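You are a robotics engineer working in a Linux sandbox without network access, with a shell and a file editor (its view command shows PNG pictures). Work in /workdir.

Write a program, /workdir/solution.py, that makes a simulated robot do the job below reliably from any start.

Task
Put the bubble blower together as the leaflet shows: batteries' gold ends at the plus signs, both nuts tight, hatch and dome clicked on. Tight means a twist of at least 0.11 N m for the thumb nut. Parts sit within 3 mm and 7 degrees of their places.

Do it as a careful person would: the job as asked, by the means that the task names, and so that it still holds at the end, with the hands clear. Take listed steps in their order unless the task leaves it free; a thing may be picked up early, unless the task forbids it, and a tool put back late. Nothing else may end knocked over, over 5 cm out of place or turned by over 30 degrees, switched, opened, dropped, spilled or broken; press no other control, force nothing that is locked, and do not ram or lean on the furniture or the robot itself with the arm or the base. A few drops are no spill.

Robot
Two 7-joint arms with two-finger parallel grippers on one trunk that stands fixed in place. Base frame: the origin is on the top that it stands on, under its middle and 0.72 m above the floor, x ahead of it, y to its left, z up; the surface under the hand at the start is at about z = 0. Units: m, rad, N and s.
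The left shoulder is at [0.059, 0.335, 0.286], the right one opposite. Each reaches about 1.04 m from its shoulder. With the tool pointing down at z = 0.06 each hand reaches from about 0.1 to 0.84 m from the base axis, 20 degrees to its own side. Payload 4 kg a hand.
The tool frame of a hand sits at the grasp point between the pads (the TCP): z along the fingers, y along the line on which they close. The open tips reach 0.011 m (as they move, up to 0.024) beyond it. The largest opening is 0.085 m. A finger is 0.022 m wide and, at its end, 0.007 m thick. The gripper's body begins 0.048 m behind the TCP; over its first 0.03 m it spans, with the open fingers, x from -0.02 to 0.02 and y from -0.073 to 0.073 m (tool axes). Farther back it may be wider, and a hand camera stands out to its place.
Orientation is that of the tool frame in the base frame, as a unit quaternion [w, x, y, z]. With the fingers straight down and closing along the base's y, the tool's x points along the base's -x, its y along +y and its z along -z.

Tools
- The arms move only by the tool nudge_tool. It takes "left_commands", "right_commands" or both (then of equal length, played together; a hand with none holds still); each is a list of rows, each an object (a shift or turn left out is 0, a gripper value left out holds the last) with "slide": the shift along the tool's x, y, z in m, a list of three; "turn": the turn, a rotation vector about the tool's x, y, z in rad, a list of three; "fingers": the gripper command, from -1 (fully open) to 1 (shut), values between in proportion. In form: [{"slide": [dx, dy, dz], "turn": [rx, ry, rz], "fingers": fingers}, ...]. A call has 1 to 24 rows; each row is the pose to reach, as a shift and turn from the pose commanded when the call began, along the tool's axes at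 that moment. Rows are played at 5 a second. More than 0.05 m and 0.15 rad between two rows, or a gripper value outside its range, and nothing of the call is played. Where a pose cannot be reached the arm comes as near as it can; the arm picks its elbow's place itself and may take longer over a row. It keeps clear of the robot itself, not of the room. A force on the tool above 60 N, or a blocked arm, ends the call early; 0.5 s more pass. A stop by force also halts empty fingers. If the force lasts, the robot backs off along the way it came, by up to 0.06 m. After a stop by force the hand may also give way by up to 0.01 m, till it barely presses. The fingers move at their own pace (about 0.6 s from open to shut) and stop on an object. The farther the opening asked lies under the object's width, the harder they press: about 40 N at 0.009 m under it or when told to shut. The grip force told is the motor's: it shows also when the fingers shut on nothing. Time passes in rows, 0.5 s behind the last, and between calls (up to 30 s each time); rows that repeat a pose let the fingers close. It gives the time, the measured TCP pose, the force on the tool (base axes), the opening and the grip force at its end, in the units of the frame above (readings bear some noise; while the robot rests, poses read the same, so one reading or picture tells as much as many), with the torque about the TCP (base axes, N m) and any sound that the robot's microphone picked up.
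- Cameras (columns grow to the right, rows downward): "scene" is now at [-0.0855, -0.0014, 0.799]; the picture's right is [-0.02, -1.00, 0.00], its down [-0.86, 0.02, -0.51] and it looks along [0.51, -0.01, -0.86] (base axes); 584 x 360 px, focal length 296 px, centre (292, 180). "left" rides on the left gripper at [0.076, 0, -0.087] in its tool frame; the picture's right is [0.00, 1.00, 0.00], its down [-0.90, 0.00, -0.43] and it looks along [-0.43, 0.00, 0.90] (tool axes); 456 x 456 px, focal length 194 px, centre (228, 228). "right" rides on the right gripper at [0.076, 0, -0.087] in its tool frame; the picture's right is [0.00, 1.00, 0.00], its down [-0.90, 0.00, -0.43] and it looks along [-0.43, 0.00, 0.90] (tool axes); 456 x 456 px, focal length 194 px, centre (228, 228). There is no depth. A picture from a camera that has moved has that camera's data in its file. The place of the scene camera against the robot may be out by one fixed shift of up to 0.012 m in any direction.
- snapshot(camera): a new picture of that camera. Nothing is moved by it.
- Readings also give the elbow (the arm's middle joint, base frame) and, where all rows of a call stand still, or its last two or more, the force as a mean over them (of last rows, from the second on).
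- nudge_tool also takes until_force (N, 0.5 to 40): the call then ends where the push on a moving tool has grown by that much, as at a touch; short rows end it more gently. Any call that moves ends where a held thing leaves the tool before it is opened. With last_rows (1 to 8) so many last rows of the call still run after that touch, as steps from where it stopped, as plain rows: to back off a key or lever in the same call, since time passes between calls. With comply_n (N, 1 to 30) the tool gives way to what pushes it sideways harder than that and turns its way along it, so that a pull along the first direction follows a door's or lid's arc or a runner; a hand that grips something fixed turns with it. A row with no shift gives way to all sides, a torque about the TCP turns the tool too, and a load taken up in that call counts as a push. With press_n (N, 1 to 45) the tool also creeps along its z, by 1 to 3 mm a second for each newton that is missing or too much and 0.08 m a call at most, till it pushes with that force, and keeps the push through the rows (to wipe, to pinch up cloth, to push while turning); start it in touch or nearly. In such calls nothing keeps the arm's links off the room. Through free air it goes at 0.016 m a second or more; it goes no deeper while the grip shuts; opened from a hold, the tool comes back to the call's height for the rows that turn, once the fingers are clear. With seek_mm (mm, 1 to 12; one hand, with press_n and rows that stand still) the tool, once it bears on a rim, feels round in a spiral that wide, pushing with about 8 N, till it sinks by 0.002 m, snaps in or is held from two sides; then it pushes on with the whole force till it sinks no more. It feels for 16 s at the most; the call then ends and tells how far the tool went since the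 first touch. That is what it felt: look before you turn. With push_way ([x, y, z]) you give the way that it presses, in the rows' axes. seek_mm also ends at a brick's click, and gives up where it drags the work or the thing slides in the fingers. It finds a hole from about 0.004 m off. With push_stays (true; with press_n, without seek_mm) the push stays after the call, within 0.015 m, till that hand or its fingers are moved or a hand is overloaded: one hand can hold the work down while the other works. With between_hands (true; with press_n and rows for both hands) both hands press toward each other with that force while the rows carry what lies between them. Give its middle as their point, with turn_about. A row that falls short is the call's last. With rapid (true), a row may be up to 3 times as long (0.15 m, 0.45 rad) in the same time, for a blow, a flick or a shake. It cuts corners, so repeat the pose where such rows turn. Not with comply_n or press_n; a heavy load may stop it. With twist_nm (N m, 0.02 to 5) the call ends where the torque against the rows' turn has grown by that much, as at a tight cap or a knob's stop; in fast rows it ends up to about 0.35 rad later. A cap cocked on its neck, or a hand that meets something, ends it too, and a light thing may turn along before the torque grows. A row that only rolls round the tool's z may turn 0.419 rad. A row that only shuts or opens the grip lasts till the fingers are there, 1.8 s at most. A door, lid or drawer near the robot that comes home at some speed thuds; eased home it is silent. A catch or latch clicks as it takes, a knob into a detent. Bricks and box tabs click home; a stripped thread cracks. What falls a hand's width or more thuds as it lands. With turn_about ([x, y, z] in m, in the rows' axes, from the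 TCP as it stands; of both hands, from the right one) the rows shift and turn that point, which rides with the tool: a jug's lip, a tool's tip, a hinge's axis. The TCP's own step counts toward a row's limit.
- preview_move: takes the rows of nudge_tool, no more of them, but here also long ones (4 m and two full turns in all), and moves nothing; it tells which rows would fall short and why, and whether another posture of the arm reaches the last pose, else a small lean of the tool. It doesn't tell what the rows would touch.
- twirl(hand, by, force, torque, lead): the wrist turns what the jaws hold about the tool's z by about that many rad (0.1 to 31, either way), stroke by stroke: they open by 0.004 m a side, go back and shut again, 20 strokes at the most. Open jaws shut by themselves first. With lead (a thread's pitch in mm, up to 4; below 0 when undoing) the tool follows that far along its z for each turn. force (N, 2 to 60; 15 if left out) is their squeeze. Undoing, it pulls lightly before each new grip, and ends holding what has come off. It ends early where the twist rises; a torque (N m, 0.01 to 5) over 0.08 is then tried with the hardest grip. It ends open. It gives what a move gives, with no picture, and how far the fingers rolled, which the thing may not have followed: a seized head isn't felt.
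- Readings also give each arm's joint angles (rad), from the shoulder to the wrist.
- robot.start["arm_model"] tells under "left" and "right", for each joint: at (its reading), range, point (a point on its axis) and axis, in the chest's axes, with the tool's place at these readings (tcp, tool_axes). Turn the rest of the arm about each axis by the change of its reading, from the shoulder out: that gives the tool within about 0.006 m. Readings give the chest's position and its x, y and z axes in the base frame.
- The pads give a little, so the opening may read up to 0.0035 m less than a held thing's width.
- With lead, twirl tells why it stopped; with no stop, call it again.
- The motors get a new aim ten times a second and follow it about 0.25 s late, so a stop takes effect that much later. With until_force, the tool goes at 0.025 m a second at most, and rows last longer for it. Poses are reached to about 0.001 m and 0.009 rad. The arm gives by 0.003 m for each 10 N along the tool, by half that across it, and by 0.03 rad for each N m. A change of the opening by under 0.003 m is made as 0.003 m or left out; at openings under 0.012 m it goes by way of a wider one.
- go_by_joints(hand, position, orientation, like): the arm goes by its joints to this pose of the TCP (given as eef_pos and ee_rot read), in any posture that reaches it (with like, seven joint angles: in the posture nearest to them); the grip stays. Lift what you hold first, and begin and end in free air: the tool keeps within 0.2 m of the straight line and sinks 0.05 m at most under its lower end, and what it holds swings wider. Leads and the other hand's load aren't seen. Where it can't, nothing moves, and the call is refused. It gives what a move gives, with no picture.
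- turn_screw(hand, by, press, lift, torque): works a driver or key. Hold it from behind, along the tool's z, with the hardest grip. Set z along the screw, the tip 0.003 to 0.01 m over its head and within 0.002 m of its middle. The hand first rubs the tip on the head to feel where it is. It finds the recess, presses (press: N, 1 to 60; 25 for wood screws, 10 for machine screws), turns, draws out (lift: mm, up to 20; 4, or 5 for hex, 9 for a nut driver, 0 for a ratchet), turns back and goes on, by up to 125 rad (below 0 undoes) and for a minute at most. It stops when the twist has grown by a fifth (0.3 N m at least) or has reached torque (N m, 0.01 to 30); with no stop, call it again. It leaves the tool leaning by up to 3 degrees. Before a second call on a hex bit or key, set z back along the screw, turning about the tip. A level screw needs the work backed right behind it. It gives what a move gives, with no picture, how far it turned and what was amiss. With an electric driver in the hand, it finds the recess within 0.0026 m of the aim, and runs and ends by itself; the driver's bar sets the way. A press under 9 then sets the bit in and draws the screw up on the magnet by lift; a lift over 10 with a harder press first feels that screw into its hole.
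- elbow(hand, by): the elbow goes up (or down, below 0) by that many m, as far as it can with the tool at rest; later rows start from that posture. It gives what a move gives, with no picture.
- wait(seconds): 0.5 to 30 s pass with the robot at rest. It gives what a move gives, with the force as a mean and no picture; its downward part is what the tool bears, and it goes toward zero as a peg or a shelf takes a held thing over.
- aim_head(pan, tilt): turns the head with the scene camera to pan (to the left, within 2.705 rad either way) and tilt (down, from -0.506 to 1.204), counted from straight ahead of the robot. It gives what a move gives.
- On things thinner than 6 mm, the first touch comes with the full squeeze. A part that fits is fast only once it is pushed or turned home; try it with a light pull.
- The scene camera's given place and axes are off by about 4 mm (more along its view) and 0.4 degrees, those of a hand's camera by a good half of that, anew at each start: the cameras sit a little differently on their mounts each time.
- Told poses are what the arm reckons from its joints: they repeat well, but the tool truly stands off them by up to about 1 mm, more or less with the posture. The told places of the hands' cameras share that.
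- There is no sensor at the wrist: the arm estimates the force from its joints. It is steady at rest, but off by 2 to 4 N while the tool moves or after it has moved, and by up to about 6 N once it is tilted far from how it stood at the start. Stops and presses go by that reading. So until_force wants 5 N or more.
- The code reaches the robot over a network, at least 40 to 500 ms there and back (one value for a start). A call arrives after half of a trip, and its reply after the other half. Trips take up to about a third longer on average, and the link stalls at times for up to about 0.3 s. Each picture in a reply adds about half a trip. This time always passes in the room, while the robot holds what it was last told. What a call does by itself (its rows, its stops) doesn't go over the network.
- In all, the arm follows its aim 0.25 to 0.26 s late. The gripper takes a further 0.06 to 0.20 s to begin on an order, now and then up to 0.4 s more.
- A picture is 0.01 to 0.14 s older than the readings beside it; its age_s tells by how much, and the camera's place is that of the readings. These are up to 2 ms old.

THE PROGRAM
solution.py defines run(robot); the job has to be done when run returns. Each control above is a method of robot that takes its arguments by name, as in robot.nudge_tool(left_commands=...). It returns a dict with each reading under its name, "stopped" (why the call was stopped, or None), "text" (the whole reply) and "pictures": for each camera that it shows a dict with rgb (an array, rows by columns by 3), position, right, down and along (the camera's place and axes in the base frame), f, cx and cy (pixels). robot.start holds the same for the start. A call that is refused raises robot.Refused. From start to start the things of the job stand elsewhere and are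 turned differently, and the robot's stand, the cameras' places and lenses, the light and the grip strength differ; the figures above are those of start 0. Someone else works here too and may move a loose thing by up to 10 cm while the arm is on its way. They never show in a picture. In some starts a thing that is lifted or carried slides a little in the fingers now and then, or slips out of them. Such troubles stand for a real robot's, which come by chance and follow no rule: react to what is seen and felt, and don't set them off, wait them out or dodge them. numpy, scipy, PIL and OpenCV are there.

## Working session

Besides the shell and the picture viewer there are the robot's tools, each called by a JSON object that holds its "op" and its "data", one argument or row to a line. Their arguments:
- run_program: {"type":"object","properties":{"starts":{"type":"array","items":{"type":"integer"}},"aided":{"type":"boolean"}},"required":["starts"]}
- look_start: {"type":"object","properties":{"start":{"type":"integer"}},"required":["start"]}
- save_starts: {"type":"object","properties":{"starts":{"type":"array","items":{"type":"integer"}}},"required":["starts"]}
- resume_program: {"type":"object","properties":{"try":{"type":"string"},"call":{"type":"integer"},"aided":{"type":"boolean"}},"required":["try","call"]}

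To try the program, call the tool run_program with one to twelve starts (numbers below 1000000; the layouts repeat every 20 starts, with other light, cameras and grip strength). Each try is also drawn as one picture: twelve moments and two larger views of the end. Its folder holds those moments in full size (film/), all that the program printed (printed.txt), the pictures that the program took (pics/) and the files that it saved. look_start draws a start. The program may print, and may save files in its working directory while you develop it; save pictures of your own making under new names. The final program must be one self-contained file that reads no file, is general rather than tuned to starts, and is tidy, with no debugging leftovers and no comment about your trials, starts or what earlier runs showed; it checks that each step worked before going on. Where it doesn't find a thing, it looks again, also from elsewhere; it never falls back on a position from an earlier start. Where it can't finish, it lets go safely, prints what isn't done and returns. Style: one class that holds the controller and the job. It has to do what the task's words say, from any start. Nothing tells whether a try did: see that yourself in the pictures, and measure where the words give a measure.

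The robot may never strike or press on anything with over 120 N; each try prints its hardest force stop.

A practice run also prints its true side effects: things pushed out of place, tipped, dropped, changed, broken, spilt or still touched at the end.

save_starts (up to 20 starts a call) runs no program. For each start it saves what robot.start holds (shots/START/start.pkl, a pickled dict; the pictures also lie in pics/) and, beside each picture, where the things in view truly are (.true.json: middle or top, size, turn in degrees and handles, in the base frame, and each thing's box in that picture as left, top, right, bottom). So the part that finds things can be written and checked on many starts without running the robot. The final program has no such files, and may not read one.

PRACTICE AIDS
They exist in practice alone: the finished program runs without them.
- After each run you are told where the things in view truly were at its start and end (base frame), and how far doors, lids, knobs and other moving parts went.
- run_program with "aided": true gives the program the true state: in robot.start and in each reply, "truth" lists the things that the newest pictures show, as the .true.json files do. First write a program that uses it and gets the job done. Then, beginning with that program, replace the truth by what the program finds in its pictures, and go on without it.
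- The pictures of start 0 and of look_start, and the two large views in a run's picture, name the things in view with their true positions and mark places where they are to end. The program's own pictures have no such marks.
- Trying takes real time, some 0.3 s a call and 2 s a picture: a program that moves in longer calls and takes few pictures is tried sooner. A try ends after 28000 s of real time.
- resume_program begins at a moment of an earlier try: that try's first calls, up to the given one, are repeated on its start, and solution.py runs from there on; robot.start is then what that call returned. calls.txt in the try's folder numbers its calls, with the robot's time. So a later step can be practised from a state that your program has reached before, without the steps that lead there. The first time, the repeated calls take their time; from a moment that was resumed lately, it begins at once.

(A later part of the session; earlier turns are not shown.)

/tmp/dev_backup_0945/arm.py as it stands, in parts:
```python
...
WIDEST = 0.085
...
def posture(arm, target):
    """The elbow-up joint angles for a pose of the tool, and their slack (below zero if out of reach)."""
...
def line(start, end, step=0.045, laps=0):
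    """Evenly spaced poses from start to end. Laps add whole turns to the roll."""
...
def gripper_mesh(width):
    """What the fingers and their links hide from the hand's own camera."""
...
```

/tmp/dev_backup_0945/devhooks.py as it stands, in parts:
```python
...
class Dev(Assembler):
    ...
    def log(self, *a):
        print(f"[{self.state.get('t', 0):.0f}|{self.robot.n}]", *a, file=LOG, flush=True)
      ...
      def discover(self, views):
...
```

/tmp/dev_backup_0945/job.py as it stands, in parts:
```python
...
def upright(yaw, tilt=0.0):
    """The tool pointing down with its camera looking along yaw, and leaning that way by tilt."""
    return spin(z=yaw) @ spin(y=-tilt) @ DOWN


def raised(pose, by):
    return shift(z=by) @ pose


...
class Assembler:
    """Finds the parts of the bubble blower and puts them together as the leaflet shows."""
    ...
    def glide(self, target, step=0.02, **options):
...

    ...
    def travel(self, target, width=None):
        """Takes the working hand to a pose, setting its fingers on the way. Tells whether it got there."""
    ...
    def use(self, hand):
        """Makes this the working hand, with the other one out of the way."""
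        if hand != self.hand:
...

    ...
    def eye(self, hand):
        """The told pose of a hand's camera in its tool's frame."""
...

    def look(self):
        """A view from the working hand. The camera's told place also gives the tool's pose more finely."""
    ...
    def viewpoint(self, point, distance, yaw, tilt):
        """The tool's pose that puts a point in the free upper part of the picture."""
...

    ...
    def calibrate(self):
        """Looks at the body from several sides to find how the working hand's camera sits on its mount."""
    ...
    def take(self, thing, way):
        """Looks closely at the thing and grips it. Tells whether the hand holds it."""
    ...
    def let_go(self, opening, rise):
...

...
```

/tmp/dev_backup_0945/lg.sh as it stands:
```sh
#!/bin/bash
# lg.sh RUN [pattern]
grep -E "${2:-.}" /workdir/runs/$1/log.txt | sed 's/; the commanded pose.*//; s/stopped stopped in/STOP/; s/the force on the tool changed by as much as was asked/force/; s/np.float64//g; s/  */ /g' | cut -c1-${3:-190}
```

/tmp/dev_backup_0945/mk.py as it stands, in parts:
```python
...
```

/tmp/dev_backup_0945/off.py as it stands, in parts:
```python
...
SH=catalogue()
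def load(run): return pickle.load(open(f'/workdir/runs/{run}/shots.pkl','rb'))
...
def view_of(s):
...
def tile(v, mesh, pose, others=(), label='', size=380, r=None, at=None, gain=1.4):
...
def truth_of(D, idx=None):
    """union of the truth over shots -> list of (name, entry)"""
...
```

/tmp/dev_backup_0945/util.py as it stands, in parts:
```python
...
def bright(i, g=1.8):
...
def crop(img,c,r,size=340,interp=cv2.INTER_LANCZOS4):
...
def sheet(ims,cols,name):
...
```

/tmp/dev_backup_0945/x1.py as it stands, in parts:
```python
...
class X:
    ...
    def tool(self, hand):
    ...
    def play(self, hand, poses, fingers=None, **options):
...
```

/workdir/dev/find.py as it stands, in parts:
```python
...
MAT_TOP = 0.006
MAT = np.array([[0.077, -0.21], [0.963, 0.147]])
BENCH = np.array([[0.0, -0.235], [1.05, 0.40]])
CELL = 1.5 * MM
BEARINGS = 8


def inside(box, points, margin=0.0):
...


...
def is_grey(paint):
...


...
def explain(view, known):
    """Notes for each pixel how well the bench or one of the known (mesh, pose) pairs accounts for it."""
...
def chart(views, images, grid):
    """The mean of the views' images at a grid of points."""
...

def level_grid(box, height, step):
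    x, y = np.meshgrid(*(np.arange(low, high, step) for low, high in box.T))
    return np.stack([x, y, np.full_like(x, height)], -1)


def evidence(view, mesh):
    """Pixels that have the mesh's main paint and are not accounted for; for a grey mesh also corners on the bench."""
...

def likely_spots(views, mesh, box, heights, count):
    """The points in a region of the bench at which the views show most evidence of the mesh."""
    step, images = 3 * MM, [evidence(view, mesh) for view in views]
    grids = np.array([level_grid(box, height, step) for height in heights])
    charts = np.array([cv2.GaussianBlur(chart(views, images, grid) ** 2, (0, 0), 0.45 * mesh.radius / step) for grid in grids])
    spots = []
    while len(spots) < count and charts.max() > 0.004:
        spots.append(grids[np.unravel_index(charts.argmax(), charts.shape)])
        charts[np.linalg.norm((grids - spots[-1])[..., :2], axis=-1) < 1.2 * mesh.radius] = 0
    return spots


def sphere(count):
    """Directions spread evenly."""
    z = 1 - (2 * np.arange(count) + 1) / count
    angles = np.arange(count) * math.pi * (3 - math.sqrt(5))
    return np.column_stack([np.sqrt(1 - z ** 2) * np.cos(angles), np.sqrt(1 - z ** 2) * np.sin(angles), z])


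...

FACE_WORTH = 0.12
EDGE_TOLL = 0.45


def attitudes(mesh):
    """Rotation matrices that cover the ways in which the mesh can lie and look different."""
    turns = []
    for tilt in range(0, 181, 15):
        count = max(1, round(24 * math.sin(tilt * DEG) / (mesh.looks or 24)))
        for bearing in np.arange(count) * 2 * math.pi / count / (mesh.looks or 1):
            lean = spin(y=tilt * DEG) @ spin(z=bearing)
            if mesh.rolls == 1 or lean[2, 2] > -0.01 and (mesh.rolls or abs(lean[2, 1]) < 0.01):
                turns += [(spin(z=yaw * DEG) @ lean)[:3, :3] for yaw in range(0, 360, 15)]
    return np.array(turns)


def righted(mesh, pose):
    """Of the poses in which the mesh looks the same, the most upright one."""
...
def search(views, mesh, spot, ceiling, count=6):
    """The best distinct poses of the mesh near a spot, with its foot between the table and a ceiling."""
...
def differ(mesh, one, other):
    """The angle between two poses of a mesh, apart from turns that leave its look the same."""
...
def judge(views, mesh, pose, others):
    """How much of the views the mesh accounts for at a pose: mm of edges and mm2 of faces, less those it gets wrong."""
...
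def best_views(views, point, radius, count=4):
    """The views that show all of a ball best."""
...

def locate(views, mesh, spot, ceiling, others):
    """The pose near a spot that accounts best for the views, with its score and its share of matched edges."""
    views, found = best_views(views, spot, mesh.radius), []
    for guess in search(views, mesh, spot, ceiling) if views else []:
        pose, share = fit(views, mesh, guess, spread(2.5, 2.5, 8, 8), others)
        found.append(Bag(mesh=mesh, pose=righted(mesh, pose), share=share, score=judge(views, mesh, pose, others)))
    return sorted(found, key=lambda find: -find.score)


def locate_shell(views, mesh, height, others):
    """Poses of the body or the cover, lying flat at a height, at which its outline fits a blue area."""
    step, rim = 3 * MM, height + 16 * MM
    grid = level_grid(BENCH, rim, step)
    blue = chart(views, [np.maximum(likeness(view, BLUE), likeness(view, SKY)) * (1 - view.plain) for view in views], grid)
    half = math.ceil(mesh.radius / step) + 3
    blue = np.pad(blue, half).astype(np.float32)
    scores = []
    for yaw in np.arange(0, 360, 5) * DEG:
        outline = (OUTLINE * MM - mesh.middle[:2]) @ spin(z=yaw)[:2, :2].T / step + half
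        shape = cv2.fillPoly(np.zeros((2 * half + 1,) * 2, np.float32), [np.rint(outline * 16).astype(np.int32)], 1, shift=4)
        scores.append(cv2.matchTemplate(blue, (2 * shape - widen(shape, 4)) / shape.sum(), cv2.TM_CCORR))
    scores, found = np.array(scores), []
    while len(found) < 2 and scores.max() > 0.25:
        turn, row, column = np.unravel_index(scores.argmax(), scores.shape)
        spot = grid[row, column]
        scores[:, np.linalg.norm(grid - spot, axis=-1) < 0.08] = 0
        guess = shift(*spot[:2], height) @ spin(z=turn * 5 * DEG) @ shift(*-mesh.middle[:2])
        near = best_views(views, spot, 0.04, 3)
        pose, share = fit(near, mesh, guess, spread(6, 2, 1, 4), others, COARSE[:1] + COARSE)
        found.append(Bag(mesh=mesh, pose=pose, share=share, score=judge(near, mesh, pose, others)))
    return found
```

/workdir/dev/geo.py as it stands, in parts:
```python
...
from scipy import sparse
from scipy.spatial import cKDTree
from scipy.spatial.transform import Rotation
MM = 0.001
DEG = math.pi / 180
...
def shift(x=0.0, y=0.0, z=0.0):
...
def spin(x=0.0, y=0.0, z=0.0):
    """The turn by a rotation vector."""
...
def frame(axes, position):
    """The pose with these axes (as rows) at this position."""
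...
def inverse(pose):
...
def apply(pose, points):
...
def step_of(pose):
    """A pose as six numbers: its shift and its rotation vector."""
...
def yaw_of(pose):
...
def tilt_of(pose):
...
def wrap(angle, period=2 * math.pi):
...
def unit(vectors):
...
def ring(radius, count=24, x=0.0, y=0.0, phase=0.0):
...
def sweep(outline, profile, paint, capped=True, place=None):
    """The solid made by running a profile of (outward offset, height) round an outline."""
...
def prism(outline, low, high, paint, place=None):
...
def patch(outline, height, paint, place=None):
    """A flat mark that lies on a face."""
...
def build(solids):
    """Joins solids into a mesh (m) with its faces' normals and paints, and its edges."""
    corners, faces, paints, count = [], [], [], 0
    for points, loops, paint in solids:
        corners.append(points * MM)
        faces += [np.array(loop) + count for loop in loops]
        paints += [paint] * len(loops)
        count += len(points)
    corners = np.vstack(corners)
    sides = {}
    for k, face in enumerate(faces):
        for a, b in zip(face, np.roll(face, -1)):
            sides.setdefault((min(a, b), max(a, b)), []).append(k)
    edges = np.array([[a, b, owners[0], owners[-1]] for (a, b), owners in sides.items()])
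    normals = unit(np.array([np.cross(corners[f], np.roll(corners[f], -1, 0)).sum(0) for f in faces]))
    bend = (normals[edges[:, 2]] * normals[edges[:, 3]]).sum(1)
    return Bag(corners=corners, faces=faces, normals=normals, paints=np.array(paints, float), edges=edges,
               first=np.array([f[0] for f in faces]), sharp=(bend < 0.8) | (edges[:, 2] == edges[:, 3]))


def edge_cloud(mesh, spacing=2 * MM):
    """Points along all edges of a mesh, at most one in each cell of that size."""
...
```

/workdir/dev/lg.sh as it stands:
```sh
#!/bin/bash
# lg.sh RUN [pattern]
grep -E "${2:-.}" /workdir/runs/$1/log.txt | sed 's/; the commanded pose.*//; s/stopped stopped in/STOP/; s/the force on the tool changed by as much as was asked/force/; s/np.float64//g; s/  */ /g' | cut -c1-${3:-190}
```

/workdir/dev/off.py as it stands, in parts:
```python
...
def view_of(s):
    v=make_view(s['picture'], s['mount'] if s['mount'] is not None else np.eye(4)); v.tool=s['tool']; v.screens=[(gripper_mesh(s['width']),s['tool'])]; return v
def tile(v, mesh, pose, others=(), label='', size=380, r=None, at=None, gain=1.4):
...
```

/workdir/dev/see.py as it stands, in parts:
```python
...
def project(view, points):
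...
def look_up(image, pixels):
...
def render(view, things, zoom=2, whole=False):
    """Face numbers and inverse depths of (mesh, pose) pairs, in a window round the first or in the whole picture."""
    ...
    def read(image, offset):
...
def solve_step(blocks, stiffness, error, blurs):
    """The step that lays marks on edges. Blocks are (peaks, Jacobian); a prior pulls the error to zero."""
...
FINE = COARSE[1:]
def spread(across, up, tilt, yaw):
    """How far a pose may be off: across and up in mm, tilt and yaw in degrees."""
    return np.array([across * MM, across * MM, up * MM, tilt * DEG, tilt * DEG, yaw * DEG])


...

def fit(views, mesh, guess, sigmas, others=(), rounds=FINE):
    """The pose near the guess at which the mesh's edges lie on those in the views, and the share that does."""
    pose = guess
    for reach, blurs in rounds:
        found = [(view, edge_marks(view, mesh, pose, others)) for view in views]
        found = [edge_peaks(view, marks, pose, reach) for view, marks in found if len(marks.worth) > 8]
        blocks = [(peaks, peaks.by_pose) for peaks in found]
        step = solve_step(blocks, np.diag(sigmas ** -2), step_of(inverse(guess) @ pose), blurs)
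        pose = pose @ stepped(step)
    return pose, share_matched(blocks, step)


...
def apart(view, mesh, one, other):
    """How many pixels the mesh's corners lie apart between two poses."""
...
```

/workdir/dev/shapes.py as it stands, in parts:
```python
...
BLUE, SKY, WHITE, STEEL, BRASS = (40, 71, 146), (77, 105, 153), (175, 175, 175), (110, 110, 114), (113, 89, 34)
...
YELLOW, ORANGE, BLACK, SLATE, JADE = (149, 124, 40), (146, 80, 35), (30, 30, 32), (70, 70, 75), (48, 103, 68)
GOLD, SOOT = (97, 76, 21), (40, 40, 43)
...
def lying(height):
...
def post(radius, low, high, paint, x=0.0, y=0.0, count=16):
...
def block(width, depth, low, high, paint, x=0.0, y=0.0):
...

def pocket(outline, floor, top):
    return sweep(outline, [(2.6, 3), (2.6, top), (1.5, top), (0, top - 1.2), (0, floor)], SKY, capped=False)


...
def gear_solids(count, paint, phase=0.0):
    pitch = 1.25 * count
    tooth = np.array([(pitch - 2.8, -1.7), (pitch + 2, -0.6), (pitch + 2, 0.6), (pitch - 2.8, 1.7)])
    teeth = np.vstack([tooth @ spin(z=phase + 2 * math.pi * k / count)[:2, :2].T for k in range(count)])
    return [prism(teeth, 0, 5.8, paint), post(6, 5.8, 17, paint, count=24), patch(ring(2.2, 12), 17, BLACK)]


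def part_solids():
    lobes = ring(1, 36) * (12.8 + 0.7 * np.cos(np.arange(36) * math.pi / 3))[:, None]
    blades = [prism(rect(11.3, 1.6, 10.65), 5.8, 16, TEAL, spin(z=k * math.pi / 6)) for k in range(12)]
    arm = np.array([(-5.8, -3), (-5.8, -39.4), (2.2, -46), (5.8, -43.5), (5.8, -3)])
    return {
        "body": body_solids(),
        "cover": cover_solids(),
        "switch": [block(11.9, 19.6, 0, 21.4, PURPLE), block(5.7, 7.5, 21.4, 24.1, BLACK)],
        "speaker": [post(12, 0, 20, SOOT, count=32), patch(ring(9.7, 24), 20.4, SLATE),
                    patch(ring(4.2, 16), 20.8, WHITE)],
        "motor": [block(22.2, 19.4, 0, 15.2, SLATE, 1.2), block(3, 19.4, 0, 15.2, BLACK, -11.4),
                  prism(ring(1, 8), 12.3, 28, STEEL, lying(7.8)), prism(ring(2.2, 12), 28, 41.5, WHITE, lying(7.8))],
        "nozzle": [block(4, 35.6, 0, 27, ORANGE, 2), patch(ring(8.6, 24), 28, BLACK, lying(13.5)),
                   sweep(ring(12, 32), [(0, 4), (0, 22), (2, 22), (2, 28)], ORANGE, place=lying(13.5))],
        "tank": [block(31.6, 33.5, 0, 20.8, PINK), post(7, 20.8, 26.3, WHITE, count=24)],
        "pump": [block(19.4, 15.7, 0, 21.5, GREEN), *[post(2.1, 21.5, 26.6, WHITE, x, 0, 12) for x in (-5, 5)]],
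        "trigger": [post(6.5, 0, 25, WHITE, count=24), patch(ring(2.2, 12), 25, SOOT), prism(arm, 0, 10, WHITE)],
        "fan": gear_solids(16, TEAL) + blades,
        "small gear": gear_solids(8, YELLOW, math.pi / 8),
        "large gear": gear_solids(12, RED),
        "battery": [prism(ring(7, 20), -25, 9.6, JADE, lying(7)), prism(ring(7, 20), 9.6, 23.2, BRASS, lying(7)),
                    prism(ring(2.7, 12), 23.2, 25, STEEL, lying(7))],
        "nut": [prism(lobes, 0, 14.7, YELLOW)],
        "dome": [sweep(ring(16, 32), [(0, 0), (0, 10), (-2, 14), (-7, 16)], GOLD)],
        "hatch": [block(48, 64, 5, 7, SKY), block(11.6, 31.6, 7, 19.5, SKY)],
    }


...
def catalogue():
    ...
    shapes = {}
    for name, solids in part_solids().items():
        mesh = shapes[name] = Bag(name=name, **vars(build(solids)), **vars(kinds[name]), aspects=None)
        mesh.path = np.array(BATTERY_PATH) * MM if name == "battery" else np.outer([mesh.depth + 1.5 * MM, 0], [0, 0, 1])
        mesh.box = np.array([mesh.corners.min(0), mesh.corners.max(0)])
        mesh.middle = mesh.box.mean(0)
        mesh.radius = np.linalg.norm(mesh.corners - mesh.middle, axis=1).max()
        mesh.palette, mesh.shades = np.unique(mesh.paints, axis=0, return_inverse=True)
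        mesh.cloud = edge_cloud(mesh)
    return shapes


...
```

```bash
cd /workdir && cat > /tmp/m1.py <<'EOF'
exec(open('/workdir/dev/off.py').read())
import glob
for run in sorted(glob.glob('/workdir/runs/023_*'))[:10:2]:
    D=load(os.path.basename(run)); out=[]
    for k,(a,b) in ((7,((0.44,0.12,.006),(0.44,0.17,.006))),(8,((0.10,0.12,.006),(0.10,0.17,.006))),(9,((0.10,-0.19,.006),(0.10,-0.24,.006))),(9,((0.1,-0.15,.006),(0.05,-0.15,.006))),(3,((0.94,-0.12,.006),(0.99,-0.12,.006))),(3,((0.85,-0.19,.006),(0.85,-0.24,.006))),(1,((0.5,-0.19,.006),(0.5,-0.24,.006)))):
        v=view_of(D['shots'][k]); P=np.linspace(a,b,101); L=look_up(v.tones,project(v,P)[None])[0,:,0]; g=np.abs(np.gradient(L)); i=g.argmax(); out.append((P[i,:2]*1000).round(1).tolist())
    print(out)
for r in ('019_start20','021_start20','022_start20'):
    print({(t['name'],tuple(t['centre']),tuple(t['size'])) for s in load(r)['shots'] for t in s['truth'] if 'board' in t['name'] or 'leaflet' in t['name'] or 'hatch' in t['name'] or 'dome' in t['name']})
EOF
python /tmp/m1.py
cat > /tmp/e5.py <<'EOF'

def experiment(job):
    self = job
    self.use("right")
    self.look()
    views = []
    for x, y, tilt in [(0.52, -0.07, 0), (0.68, -0.07, 15), (0.52, 0.15, 8), (0.19, 0.15, -15), (0.19, -0.07, -22), (0.36, -0.07, -10)]:
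        if self.travel(self.viewpoint(np.array([x, y, 0.0]), 0.27, 0, tilt * DEG), WIDEST):
            views.append(self.look())
    self.discover(views)
    self.calibrate()
    self.hand = "left"
    T = shift(0.45, 0.30, 0.3) @ upright(-90 * DEG, 50 * DEG) @ spin(z=math.pi)
    self.log("left", posture(self.arms["left"], T), self.travel(T, WIDEST))
    T = shift(0.45, 0.17, 0.3) @ upright(90 * DEG, -90 * DEG)
    self.log("left", posture(self.arms["left"], T), self.glide(T))
    self.hand = "right"
    for name in ("nut", "motor", "nozzle", "hatch", "dome", "speaker", "tank", "pump", "fan", "large gear", "switch", "trigger"):
        things = [t for t in self.things if t.mesh.name == name]
        if not things: continue
        thing = things[0]
        hand, self.hand = self.hand, "right"
        Dev.obstacles = lambda self, hand, without=None: np.vstack([apply(t.pose, t.mesh.cloud) for t in self.things if t is not without and not (self.load and t is self.load.thing)])
        picks = sorted(self.picks(thing, thing.pose, "right", 0), key=lambda p: p.cost)
        if not picks: continue
        way = picks[0]
        Dev.obstacles = Assembler.obstacles if False else Dev.obstacles
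        self.hand = "left"; self.glide(shift(0.45, 0.42, 0.34) @ upright(90 * DEG, -90 * DEG), 0.045); self.hand = "right"
        if not self.take(thing, way): continue
        home = self.tool.copy()
        mid = shift(0.45, -0.05, 0.2) @ home @ shift(*-inverse(home)[:3, :3] @ home[:3, 3])
        show = spin(x=75 * DEG) @ mid; show[:3, 3] = 0.45, 0.03, 0.3
        poses = line(home, raised(home, 0.07), 0.02) + line(raised(home, 0.07), mid, 0.03) + line(mid, show, 0.03)
        if self.play(poses):
            self.hand = "left"; load, self.load = self.load, None
            self.glide(shift(0.45, 0.12, 0.27) @ upright(90 * DEG, -90 * DEG), 0.045)
            v = self.look(); self.log("UNDER", name, v.n)
            self.fits.append(dict(label="under", views=[v.n], name=name, pose=self.tools["right"] @ load.pose, others=[], extra=()))
            self.glide(shift(0.45, 0.42, 0.34) @ upright(90 * DEG, -90 * DEG), 0.045)
            self.hand, self.load = "right", load
            self.play(poses[::-1] + [raised(home, 1 * MM)])
        self.let_go(way.width + 0.012, 0.05)
EOF
python dev/mk.py dev truth exp=/tmp/e5.py
```

```text
[[440.0, 150.0], [100.0, 141.5], [100.0, -207.5], [68.5, -150.0], [966.5, -120.0], [850.0, -205.0], [500.0, -211.0]]
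[[440.0, 124.5], [100.0, 147.5], [100.0, -202.5], [71.0, -150.0], [975.0, -120.0], [850.0, -203.5], [500.0, -205.5]]
[[440.0, 143.5], [100.0, 126.0], [100.0, -204.5], [73.0, -150.0], [973.5, -120.0], [850.0, -205.5], [500.0, -208.0]]
[[440.0, 144.5], [100.0, 143.5], [100.0, -203.5], [70.5, -150.0], [967.5, -120.0], [850.0, -202.5], [500.0, -207.0]]
[[440.0, 150.0], [100.0, 157.5], [100.0, -206.5], [70.0, -150.0], [967.0, -120.0], [850.0, -204.0], [500.0, -209.0]]
{('battery hatch', (0.582, -0.008, 0.056), (0.048, 0.064, 0.02)), ('gold dome', (0.534, 0.084, 0.075), (0.033, 0.033, 0.017)), ('battery hatch', (0.556, 0.003, 0.071), (0.048, 0.064, 0.02)), ('battery hatch', (0.583, -0.007, 0.052), (0.048, 0.064, 0.02)), ('gold dome', (0.534, 0.085, 0.064), (0.033, 0.033, 0.017)), ('battery hatch', (0.582, -0.007, 0.047), (0.048, 0.064, 0.02)), ('gold dome', (0.59, -0.161, 0.014), (0.033, 0.033, 0.017)), ('gold dome', (0.534, 0.084, 0.065), (0.033, 0.033, 0.017)), ('gold dome', (0.537, 0.055, 0.085), (0.033, 0.033, 0.017)), ('battery hatch', (0.172, -0.063, 0.016), (0.048, 0.064, 0.02)), ('gold dome', (0.59, -0.161, 0.015), (0.033, 0.033, 0.017)), ('bubble blower leaflet', (0.52, -0.305, 0.133), (0.42, 0.193, 0.265)), ('work board', (0.52, -0.03, 0.004), (0.9, 0.35, 0.008))}
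{('battery hatch', (0.172, -0.063, 0.016), (0.048, 0.064, 0.02)), ('bubble blower leaflet', (0.52, -0.305, 0.133), (0.42, 0.193, 0.265)), ('gold dome', (0.59, -0.161, 0.014), (0.033, 0.033, 0.017)), ('work board', (0.52, -0.03, 0.004), (0.9, 0.35, 0.008))}
{('gold dome', (0.59, -0.161, 0.014), (0.033, 0.033, 0.017)), ('gold dome', (0.584, -0.166, 0.014), (0.033, 0.033, 0.017)), ('battery hatch', (0.172, -0.063, 0.016), (0.048, 0.064, 0.02)), ('gold dome', (0.568, -0.19, 0.014), (0.033, 0.033, 0.017)), ('bubble blower leaflet', (0.52, -0.305, 0.133), (0.42, 0.193, 0.265)), ('work board', (0.52, -0.03, 0.004), (0.9, 0.35, 0.008))}
1652 lines
```

{"op": "run_program", "data": {
  "starts": [101],
  "aided": true
}}

```text
start 101: the program ran to its end; ended at 193 s after 120 calls; force stops 0; side effects: none; picture: runs/024_start101/film.png
truly, at the start (base frame, m): bubble blower body middle [0.512, 0.046, 0.029], turned 180.0 degrees; toy motor middle [0.314, -0.151, 0.014], turned 30.0 degrees; soap pump middle [0.196, 0.07, 0.02], turned -14.0 degrees; toy speaker middle [0.26, 0.02, 0.017], turned 80.0 degrees; soap tank middle [0.304, 0.016, 0.02], turned 92.0 degrees; toy trigger middle [0.114, 0.208, 0.013], turned -178.0 degrees; large gear middle [0.34, 0.197, 0.009], turned -169.0 degrees; small gear middle [0.172, 0.192, 0.009], turned -41.0 degrees; bubble blower cover middle [0.837, 0.1, 0.026], turned -147.0 degrees; fan wheel middle [0.25, 0.198, 0.009], turned 175.0 degrees; bubble nozzle middle [0.217, -0.126, 0.02], turned -170.0 degrees; battery middle [0.84, -0.086, 0.013], turned 180.0 degrees; toy switch middle [0.128, 0.058, 0.019], turned -89.0 degrees; battery middle [0.755, -0.086, 0.013], turned 180.0 degrees; thumb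 nut middle [0.321, -0.075, 0.014], turned 3.0 degrees; thumb nut middle [0.247, -0.183, 0.014], turned 177.0 degrees
truly, at the end (base frame, m): bubble blower body middle [0.512, 0.046, 0.029], turned 180.0 degrees; toy motor middle [0.316, -0.152, 0.014], turned 30.0 degrees; soap pump middle [0.196, 0.07, 0.02], turned -14.0 degrees; toy speaker middle [0.512, 0.019, 0.021], turned -13.0 degrees; soap tank middle [0.304, 0.016, 0.02], turned 92.0 degrees; toy trigger middle [0.114, 0.208, 0.013], turned -178.0 degrees; large gear middle [0.34, 0.197, 0.009], turned -169.0 degrees; small gear middle [0.172, 0.192, 0.009], turned -41.0 degrees; bubble blower cover middle [0.837, 0.1, 0.026], turned -147.0 degrees; fan wheel middle [0.25, 0.198, 0.009], turned 175.0 degrees; bubble nozzle middle [0.219, -0.128, 0.02], turned -169.0 degrees; battery middle [0.84, -0.086, 0.013], turned 180.0 degrees; toy switch middle [0.685, 0.348, 0.006], turned -166.0 degrees; battery middle [0.755, -0.086, 0.013], turned 180.0 degrees; thumb nut middle [0.322, -0.078, 0.014], turned 3.0 degrees; thumb nut middle [0.247, -0.183, 0.014], turned 177.0 degrees
done wall 287 cpu 11
```

```bash
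cd /workdir && dev/lg.sh 024_start101 "UNDER|stopped|left|route|held" 150; cat > /tmp/v2.py <<'EOF'
exec(open('/workdir/dev/off.py').read())
D=load('024_start101'); ims=[]
for f in D['fits']:
    if f['label']=='under':
        v=view_of(D['shots'][f['views'][0]]); m=SH[f['name']]
        im=crop(bright(np.clip(v.rgb,0,255),2.2),project(v,apply(f['pose'],m.middle)),50,330).copy(); cv2.putText(im,f['name'],(3,14),0,0.5,(255,0,0),1); ims.append(im)
sheet(ims,4,'under')
EOF
python /tmp/v2.py
```

```text
[28|23] left (array([-0.69258872, 0.45311949, -0.2892829 , 1.69866103, -0.66126139, 1.45301038, 2.21190149]), 0.5890296245143654) True
[30|24] left (array([-0.70738501, 0.84731013, -0.50123303, 1.95151763, -1.08921347, 1.40018504, 2.62362312]), 0.4307068831744312) True
[39|32] held nut #12 [321.5 -76.6 6.3] yaw 4.0 tilt 0.2 0.78
[46|35] UNDER nut 13
[63|47] held motor #16 [ 302.9 -160. 5.8] yaw 31.5 tilt 0.5 0.72
[70|50] UNDER motor 17
[88|62] held nozzle #20 [ 231.4 -125.5 6.3] yaw -168.8 tilt 0.2 0.79
[96|65] UNDER nozzle 21
[118|80] held speaker #25 [260.3 18.7 6.9] yaw 80.1 tilt 0.2 0.78
[123|81] STOP row 22 (right hand): the arm was blocked (upper arm on something outside)
[129|85] no route [0.364 0.018 0.093]
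[130|86] no route [0.334 0.017 0.093]
[132|87] no route [0.304 0.016 0.093]
[134|89] no route [0.254 0.055 0.092]
[135|90] no route [0.225 0.063 0.092]
[136|91] no route [0.196 0.07 0.092]
[139|93] no route [0.309 0.208 0.081]
[140|94] no route [0.28 0.203 0.081]
[142|95] no route [0.25 0.198 0.081]
[144|97] no route [0.399 0.208 0.082]
[145|98] no route [0.369 0.203 0.082]
[147|99] no route [0.34 0.197 0.082]
[149|101] no route [0.188 0.059 0.092]
[151|102] no route [0.158 0.059 0.092]
[160|110] held switch #28 [128.8 57.3 6. ] yaw -89.2 tilt 0.2 0.74
[167|112] STOP row 13 (right hand): the arm was blocked (upper arm on something outside)
[190|118] no route [0.166 0.22 0.087]
[192|119] no route [0.14 0.204 0.087]
[193|120] no route [0.115 0.188 0.087]
```

View /workdir/pics/under.png

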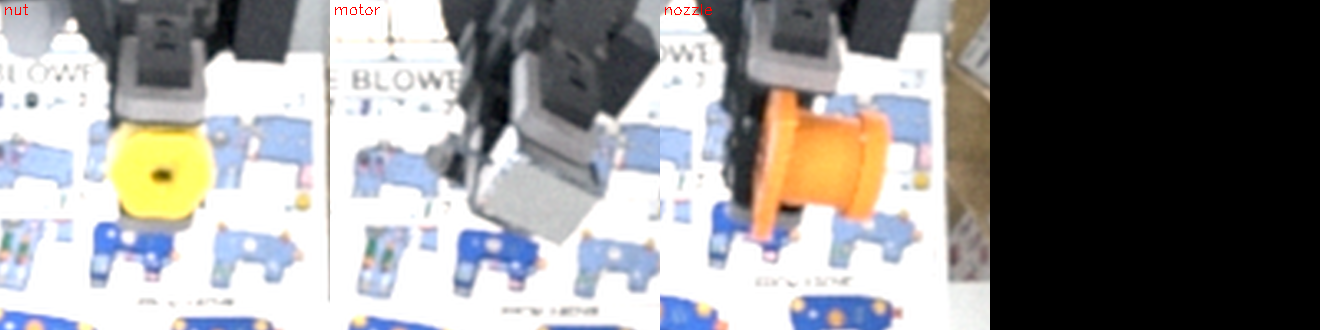

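```bash
cd /workdir && python - <<'EOF'
s=open('dev/geo.py').read()
s=s.replace("from scipy.spatial import cKDTree","from scipy.spatial import ConvexHull, cKDTree")
s=s.replace('''    return Bag(corners=corners, faces=faces, normals=normals,''','''    return Bag(corners=corners, faces=faces, normals=normals, areas=areas,''')
s=s.replace('''    normals = unit(np.array([np.cross(corners[f], np.roll(corners[f], -1, 0)).sum(0) for f in faces]))
''','''    spans = np.array([np.cross(corners[f], np.roll(corners[f], -1, 0)).sum(0) for f in faces])
    normals, areas = unit(spans), np.linalg.norm(spans, axis=1) / 2
''')
s+='''

def resting_faces(mesh):
    """The outward normals of the faces of a mesh's hull on which it stays lying."""
    centre = np.average([mesh.corners[face].mean(0) for face in mesh.faces], 0, mesh.areas)
    hull = ConvexHull(mesh.corners)
    normals, triangles = hull.equations[:, :3], mesh.corners[hull.simplices] - centre
    sides = (np.cross(triangles, np.roll(triangles, -1, 1)) * normals[:, None]).sum(2)
    return normals[(sides > -1e-9).all(1) | (sides < 1e-9).all(1)]
'''
open('dev/geo.py','w').write(s)

s=open('dev/shapes.py').read()
s=s.replace('''def pocket(outline''','''def hole(radius):
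    """The mouth of a bore in a part's underside."""
    return patch(ring(radius, 12), 0, BLACK, spin(x=math.pi))


def pocket(outline''')
s=s.replace("patch(ring(2.2, 12), 17, BLACK)]","patch(ring(2.2, 12), 17, BLACK),\n            hole(2.2)]")
s=s.replace("prism(arm, 0, 10, WHITE)],","prism(arm, 0, 10, WHITE),\n                    hole(2.2)],")
s=s.replace('"nut": [prism(lobes, 0, 14.7, YELLOW)],','"nut": [prism(lobes, 0, 14.7, YELLOW), hole(3)],')
s=s.replace('"dome": [sweep(ring(16, 32), [(0, 0), (0, 10), (-2, 14), (-7, 16)], GOLD)],','"dome": [sweep(ring(16.4, 32), [(0, 0), (0, 10), (-2, 14), (-7, 16.5)], GOLD), hole(4)],')
s=s.replace('block(11.6, 31.6, 7, 19.5, SKY)],','block(11.6, 31.6, 7, 19.5, SKY), block(41, 57, 0, 5, SKY)],')
s=s.replace("        mesh.cloud = edge_cloud(mesh)\n","        mesh.cloud, mesh.rests = edge_cloud(mesh), resting_faces(mesh)\n")
open('dev/shapes.py','w').write(s)

s=open('dev/see.py').read()
s=s.replace('''def fit(views, mesh, guess, sigmas, others=(), rounds=FINE):
    """The pose near the guess at which the mesh's edges lie on those in the views, and the share that does."""
    pose = guess
''','''def fit(views, mesh, guess, sigmas, others=(), rounds=FINE):
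    """The pose near the guess at which the mesh's edges lie on those in the views, and the share that does."""
    pose, turn = guess, guess[:3, :3]
    to_base = np.block([[turn, turn @ np.cross(np.eye(3), mesh.middle).T], [0 * turn, turn]])
    stiffness = to_base.T @ np.diag(sigmas ** -2) @ to_base
''')
s=s.replace("step = solve_step(blocks, np.diag(sigmas ** -2), step_of(inverse(guess) @ pose), blurs)","step = solve_step(blocks, stiffness, step_of(inverse(guess) @ pose), blurs)")
s=s.replace('"""How far a pose may be off: across and up in mm, tilt and yaw in degrees."""','"""How far a thing\'s middle may be off, across and up in mm, and its tilt and yaw in degrees."""')
open('dev/see.py','w').write(s)

s=open('dev/find.py').read()
s=s.replace('''MAT = np.array([[0.077, -0.21], [0.963, 0.147]])
BENCH = np.array([[0.0, -0.235], [1.05, 0.40]])
CELL = 1.5 * MM
BEARINGS = 8
''','''MAT = np.array([[0.07, -0.205], [0.97, 0.145]])
BENCH = np.array([[0.0, -0.27], [1.05, 0.42]])
STAND = np.array([(-205, 0), (-350, 268), (-402, 0)])
FIXTURES = build([prism(STAND, 308, 732, WHITE, frame([(0, 1, 0), (0, 0, 1), (1, 0, 0)], (0, 0, 0))),
                  post(56, 0, 700, WHITE), *[post(62, 0, 300, WHITE, 59, y) for y in (-335, 335)]])
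CELL, TILE = 1.5 * MM, 3 * MM
BEARINGS = 8
FACE_WORTH = 0.12
EDGE_TOLL = 0.45
''')
s=s.replace('''FACE_WORTH = 0.12
EDGE_TOLL = 0.45


def attitudes''','''def attitudes''')
s=s.replace('''def level_grid(box, height, step):
    x, y = np.meshgrid(*(np.arange(low, high, step) for low, high in box.T))
    return np.stack([x, y, np.full_like(x, height)], -1)
''','''def level_grid(height):
    """Points over the whole bench, a tile apart."""
    x, y = np.meshgrid(*(np.arange(low, high, TILE) for low, high in BENCH.T))
    return np.stack([x, y, np.full_like(x, height)], -1)


def relief_of(known):
    """The height of the bench, or of the known (mesh, pose) pairs on it, at each tile."""
    grid = level_grid(0.0)
    view = Bag(camera=frame(np.diag([1, -1, -1]), (*grid[-1, 0, :2], 50.0)), f=50.0 / TILE, centre=np.zeros(2),
               size=np.array(grid.shape[1::-1]))
    nearness = render(view, [*known, (FIXTURES, np.eye(4))], 1, True).nearness[::-1]
    return np.maximum(50.0 - 1 / np.maximum(nearness, 0.01), MAT_TOP * inside(MAT, grid)).astype(np.float32)


def height_at(relief, points):
    column, row = np.clip(np.rint((points[..., :2] - BENCH[0]) / TILE), 0, np.array(relief.shape[::-1]) - 1).astype(int).T
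    return relief[row, column]


def disc(radius):
    return cv2.getStructuringElement(cv2.MORPH_ELLIPSE, (2 * round(radius / TILE) + 1,) * 2)
''')
a=s.index('def likely_spots'); b=s.index('def sphere')
s=s[:a]+'''def likely_spots(views, mesh, relief, count):
    """The points over the bench, and over what stands on it, at which the views show most evidence of the mesh."""
    images, ceiling = [evidence(view, mesh) for view in views], cv2.dilate(relief, disc(0.6 * mesh.radius))
    grids = np.array([level_grid(height) for height in np.arange(13, 70, 12) * MM])
    charts = np.array([cv2.GaussianBlur(chart(views, images, grid) ** 2, (0, 0), 0.45 * mesh.radius / TILE) for grid in grids])
    charts *= (grids[..., 2] < np.minimum(ceiling, 0.06) + 14 * MM) & (grids[..., 2] > cv2.erode(relief, disc(9 * MM)))
    spots, least = [], max(0.003, 0.1 * charts.max())
    while len(spots) < count and charts.max() > least:
        spots.append(grids[np.unravel_index(charts.argmax(), charts.shape)])
        charts[np.linalg.norm((grids - spots[-1])[..., :2], axis=-1) < mesh.radius + 12 * MM] = 0
    return spots


'''+s[b:]
a=s.index('def locate(views'); b=s.index('def locate_shell')
s=s[:a]+'''def settled(mesh, pose, ground):
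    """The pose tipped onto the nearest face that the mesh can rest on, and set down at a height."""
    normal, middle = pose[:3, :3] @ mesh.rests[(mesh.rests @ pose[2, :3]).argmin()], apply(pose, mesh.middle)
    tip = unit(np.cross(normal, [0, 0, -1])) * math.acos(min(1.0, -normal[2]))
    pose = shift(*middle) @ spin(*tip) @ shift(*-middle) @ pose
    return shift(z=ground - apply(pose, mesh.corners)[:, 2].min()) @ pose


def refine(views, mesh, guess, relief, others):
    """Fits the mesh as lying flat and, where the ground is uneven, as leaning. Gives the better of these."""
    middle, floor, found = apply(guess, mesh.middle), cv2.erode(relief, disc(TILE)), []
    starts = [(settled(mesh, guess, height_at(relief, middle)), spread(2.5, 1.2, 1, 8), 0)]
    if np.ptp(height_at(relief, middle + 1.15 * (apply(guess, mesh.cloud) - middle))) > 2 * MM:
        starts.append((guess, spread(2.5, 2.5, 8, 8), 12))
    for start, sigmas, toll in starts:
        pose, share = fit(views, mesh, start, sigmas, others)
        cloud = apply(pose, mesh.cloud)
        toll += 10 * max(0, (height_at(floor, cloud) - cloud[:, 2]).max() / MM - 2.5)
        found.append(Bag(mesh=mesh, pose=righted(mesh, pose), share=share, score=judge(views, mesh, pose, others) - toll))
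    return max(found, key=lambda find: find.score)


def locate(views, mesh, spot, relief, others):
    """Poses of the mesh near a spot, with their scores and their shares of matched edges, the best one first."""
    views, ceiling = best_views(views, spot, mesh.radius), height_at(cv2.dilate(relief, disc(mesh.radius)), spot)
    guesses = search(views, mesh, spot, ceiling) if views else []
    return sorted((refine(views, mesh, guess, relief, others) for guess in guesses), key=lambda find: -find.score)


'''+s[b:]
s=s.replace('''    step, rim = 3 * MM, height + 16 * MM
    grid = level_grid(BENCH, rim, step)
''','''    grid = level_grid(height + 16 * MM)
''').replace("mesh.radius / step) + 3","mesh.radius / TILE) + 3").replace(".T / step + half",".T / TILE + half")
open('dev/find.py','w').write(s)
s=open('dev/off.py').read()
s=s.replace("v.screens=[(gripper_mesh(s['width']),s['tool'])]","v.screens=[(gripper_mesh(s['width']),s['tool']),(FIXTURES,np.eye(4))]")
open('dev/off.py','w').write(s)
EOF
cat > /tmp/f1.py <<'EOF'
exec(open('/workdir/dev/off.py').read())
verbose='-v' in sys.argv
for run in [a for a in sys.argv[1:] if a[0]!='-']:
  D=load(run); TT=truth_of(D)
  views=[view_of(s) for s in D['shots'][1:]]
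  t0=time.time()
  for v in views: explain(v,[])
  def err(f):
    c=apply(f.pose,f.mesh.middle); L=[(np.linalg.norm(c[:2]-t['centre'][:2]),n,t) for n,t in TT]; d,n,t=min(L,key=lambda x:x[0])
    dy=wrap(yaw_of(f.pose)/DEG-t['yaw'],360/f.mesh.looks) if f.mesh.looks and t['tilt']<30 else 0
    f.ok=n==f.mesh.name and d<0.004 and abs(dy)<5 and abs(tilt_of(f.pose)/DEG-t['tilt'])<(6 if n!='battery' else 14)
    return f"{f.mesh.name:10s} sc {f.score:6.1f} sh {f.share:.2f} at {(c*1000).round()} tilt {tilt_of(f.pose)/DEG:.0f} | "+(f"{n} d {d*1000:.0f} dz {(c[2]-t['centre'][2])*1000:.0f} dyaw {dy:.0f} tilt {t['tilt']}" if d<0.03 else '-')
  things=[]
  for n in ('body','cover'):
    F=locate_shell(views,SH[n],MAT_TOP,[]); f=max(F,key=lambda f:f.share); e=err(f)
    if verbose or not f.ok: print(e)
    things.append(f)
  for group in ([n for n in SH if n not in ('body','cover') and not is_grey(SH[n].paints[0])],[n for n in SH if is_grey(SH[n].paints[0])]):
    known=[(t.mesh,t.pose) for t in things]; relief=relief_of(known)
    for v in views: explain(v,known)
    finds=[]
    for n in group:
        m=SH[n]
        for k,p in enumerate(likely_spots(views,m,relief,5)):
            F=locate(views,m,p,relief,[])
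            if F: F[0].rest=[(round(f.score),round(tilt_of(f.pose)/DEG)) for f in F[1:] if differ(m,f.pose,F[0].pose)>0.4][:2]; F[0].k=k; finds.append(F[0])
    for f in sorted(finds,key=lambda f:-f.score):
        c=apply(f.pose,f.mesh.middle)
        free=all(np.linalg.norm(c-apply(t.pose,t.mesh.middle))>0.7*max(f.mesh.radius,t.mesh.radius) for t in things[2:])
        if free and sum(t.mesh is f.mesh for t in things)<f.mesh.count:
            things.append(f); e=err(f)
            if verbose or not f.ok or f.share<0.55 or f.k>3 or (f.rest and f.rest[0][0]>f.score-8): print(e,f.k,f.rest)
        elif free and (f.share>0.45 or f.score>40): print('   spare',err(f))
  print(run,len(things),'time',round(time.time()-t0))
EOF
python /tmp/f1.py 023_start107 -v
```

```text
body       sc 5610.3 sh 0.74 at [513.  47.  30.] tilt 0 | body d 1 dz 1 dyaw -0 tilt 0
cover      sc 4763.7 sh 0.77 at [813.  69.  27.] tilt 0 | cover d 1 dz 1 dyaw -0 tilt 0
hatch      sc  770.1 sh 0.79 at [165. -41.  16.] tilt 0 | hatch d 1 dz 0 dyaw 0 tilt 0 0 [(694, 179), (615, 179)]
tank       sc  397.0 sh 0.76 at [271.  52.  19.] tilt 0 | tank d 1 dz -1 dyaw 0 tilt 0 0 [(350, 0), (315, 180)]
nozzle     sc  375.5 sh 0.79 at [259. -45.  19.] tilt 1 | nozzle d 1 dz -1 dyaw -0 tilt 0 0 [(269, 89), (210, 53)]
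fan        sc  346.0 sh 0.64 at [330.  39.  14.] tilt 0 | fan d 1 dz -1 dyaw 1 tilt 0 0 [(179, 180), (126, 180)]
nut        sc  209.0 sh 0.79 at [ 230. -107.   12.] tilt 0 | nut d 1 dz -2 dyaw -1 tilt 0 1 [(128, 90)]
switch     sc  189.7 sh 0.72 at [119. 163.   5.] tilt 90 | switch d 1 dz -1 dyaw 0 tilt 90 0 [(178, 90), (164, 90)]
dome       sc  185.1 sh 0.67 at [ 607. -140.   12.] tilt 0 | - 0 [(133, 180)]
large gear sc  182.2 sh 0.74 at [342. 151.  13.] tilt 19 | large gear d 1 dz -0 dyaw -2 tilt 18 0 [(70, 135), (60, 158)]
nut        sc  152.6 sh 0.78 at [ 298. -148.   13.] tilt 0 | nut d 1 dz -1 dyaw -2 tilt 0 0 [(96, 90)]
small gear sc  148.9 sh 0.71 at [230. 108.  14.] tilt 0 | small gear d 1 dz -1 dyaw 0 tilt 0 3 [(58, 115), (56, 115)]
battery    sc  139.7 sh 0.74 at [757. -86.  12.] tilt 0 | battery d 2 dz -1 dyaw 1 tilt 9 0 [(52, 0), (41, 0)]
battery    sc  123.3 sh 0.73 at [842. -86.  13.] tilt 1 | battery d 2 dz -0 dyaw 0 tilt 9 1 [(39, 0), (13, 0)]
pump       sc  102.6 sh 0.47 at [265. 158.  12.] tilt 90 | pump d 1 dz -4 dyaw 6 tilt 27 0 [(94, 180), (93, 180)]
   spare hatch      sc   53.1 sh 0.17 at [187. -27.  30.] tilt 90 | hatch d 27 dz 14 dyaw -15 tilt 0
trigger    sc  158.8 sh 0.79 at [126.  55.  18.] tilt 0 | trigger d 1 dz -1 dyaw -0 tilt 0 2 [(62, 90), (25, 160)]
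motor      sc  111.8 sh 0.71 at [347. -71.  13.] tilt 1 | motor d 1 dz -1 dyaw 1 tilt 0 4 [(72, 90), (40, 89)]
speaker    sc  100.5 sh 0.75 at [344.  94.  17.] tilt 0 | speaker d 1 dz -0 dyaw 0 tilt 0 1 [(35, 180)]
023_start107 18 time 44
```

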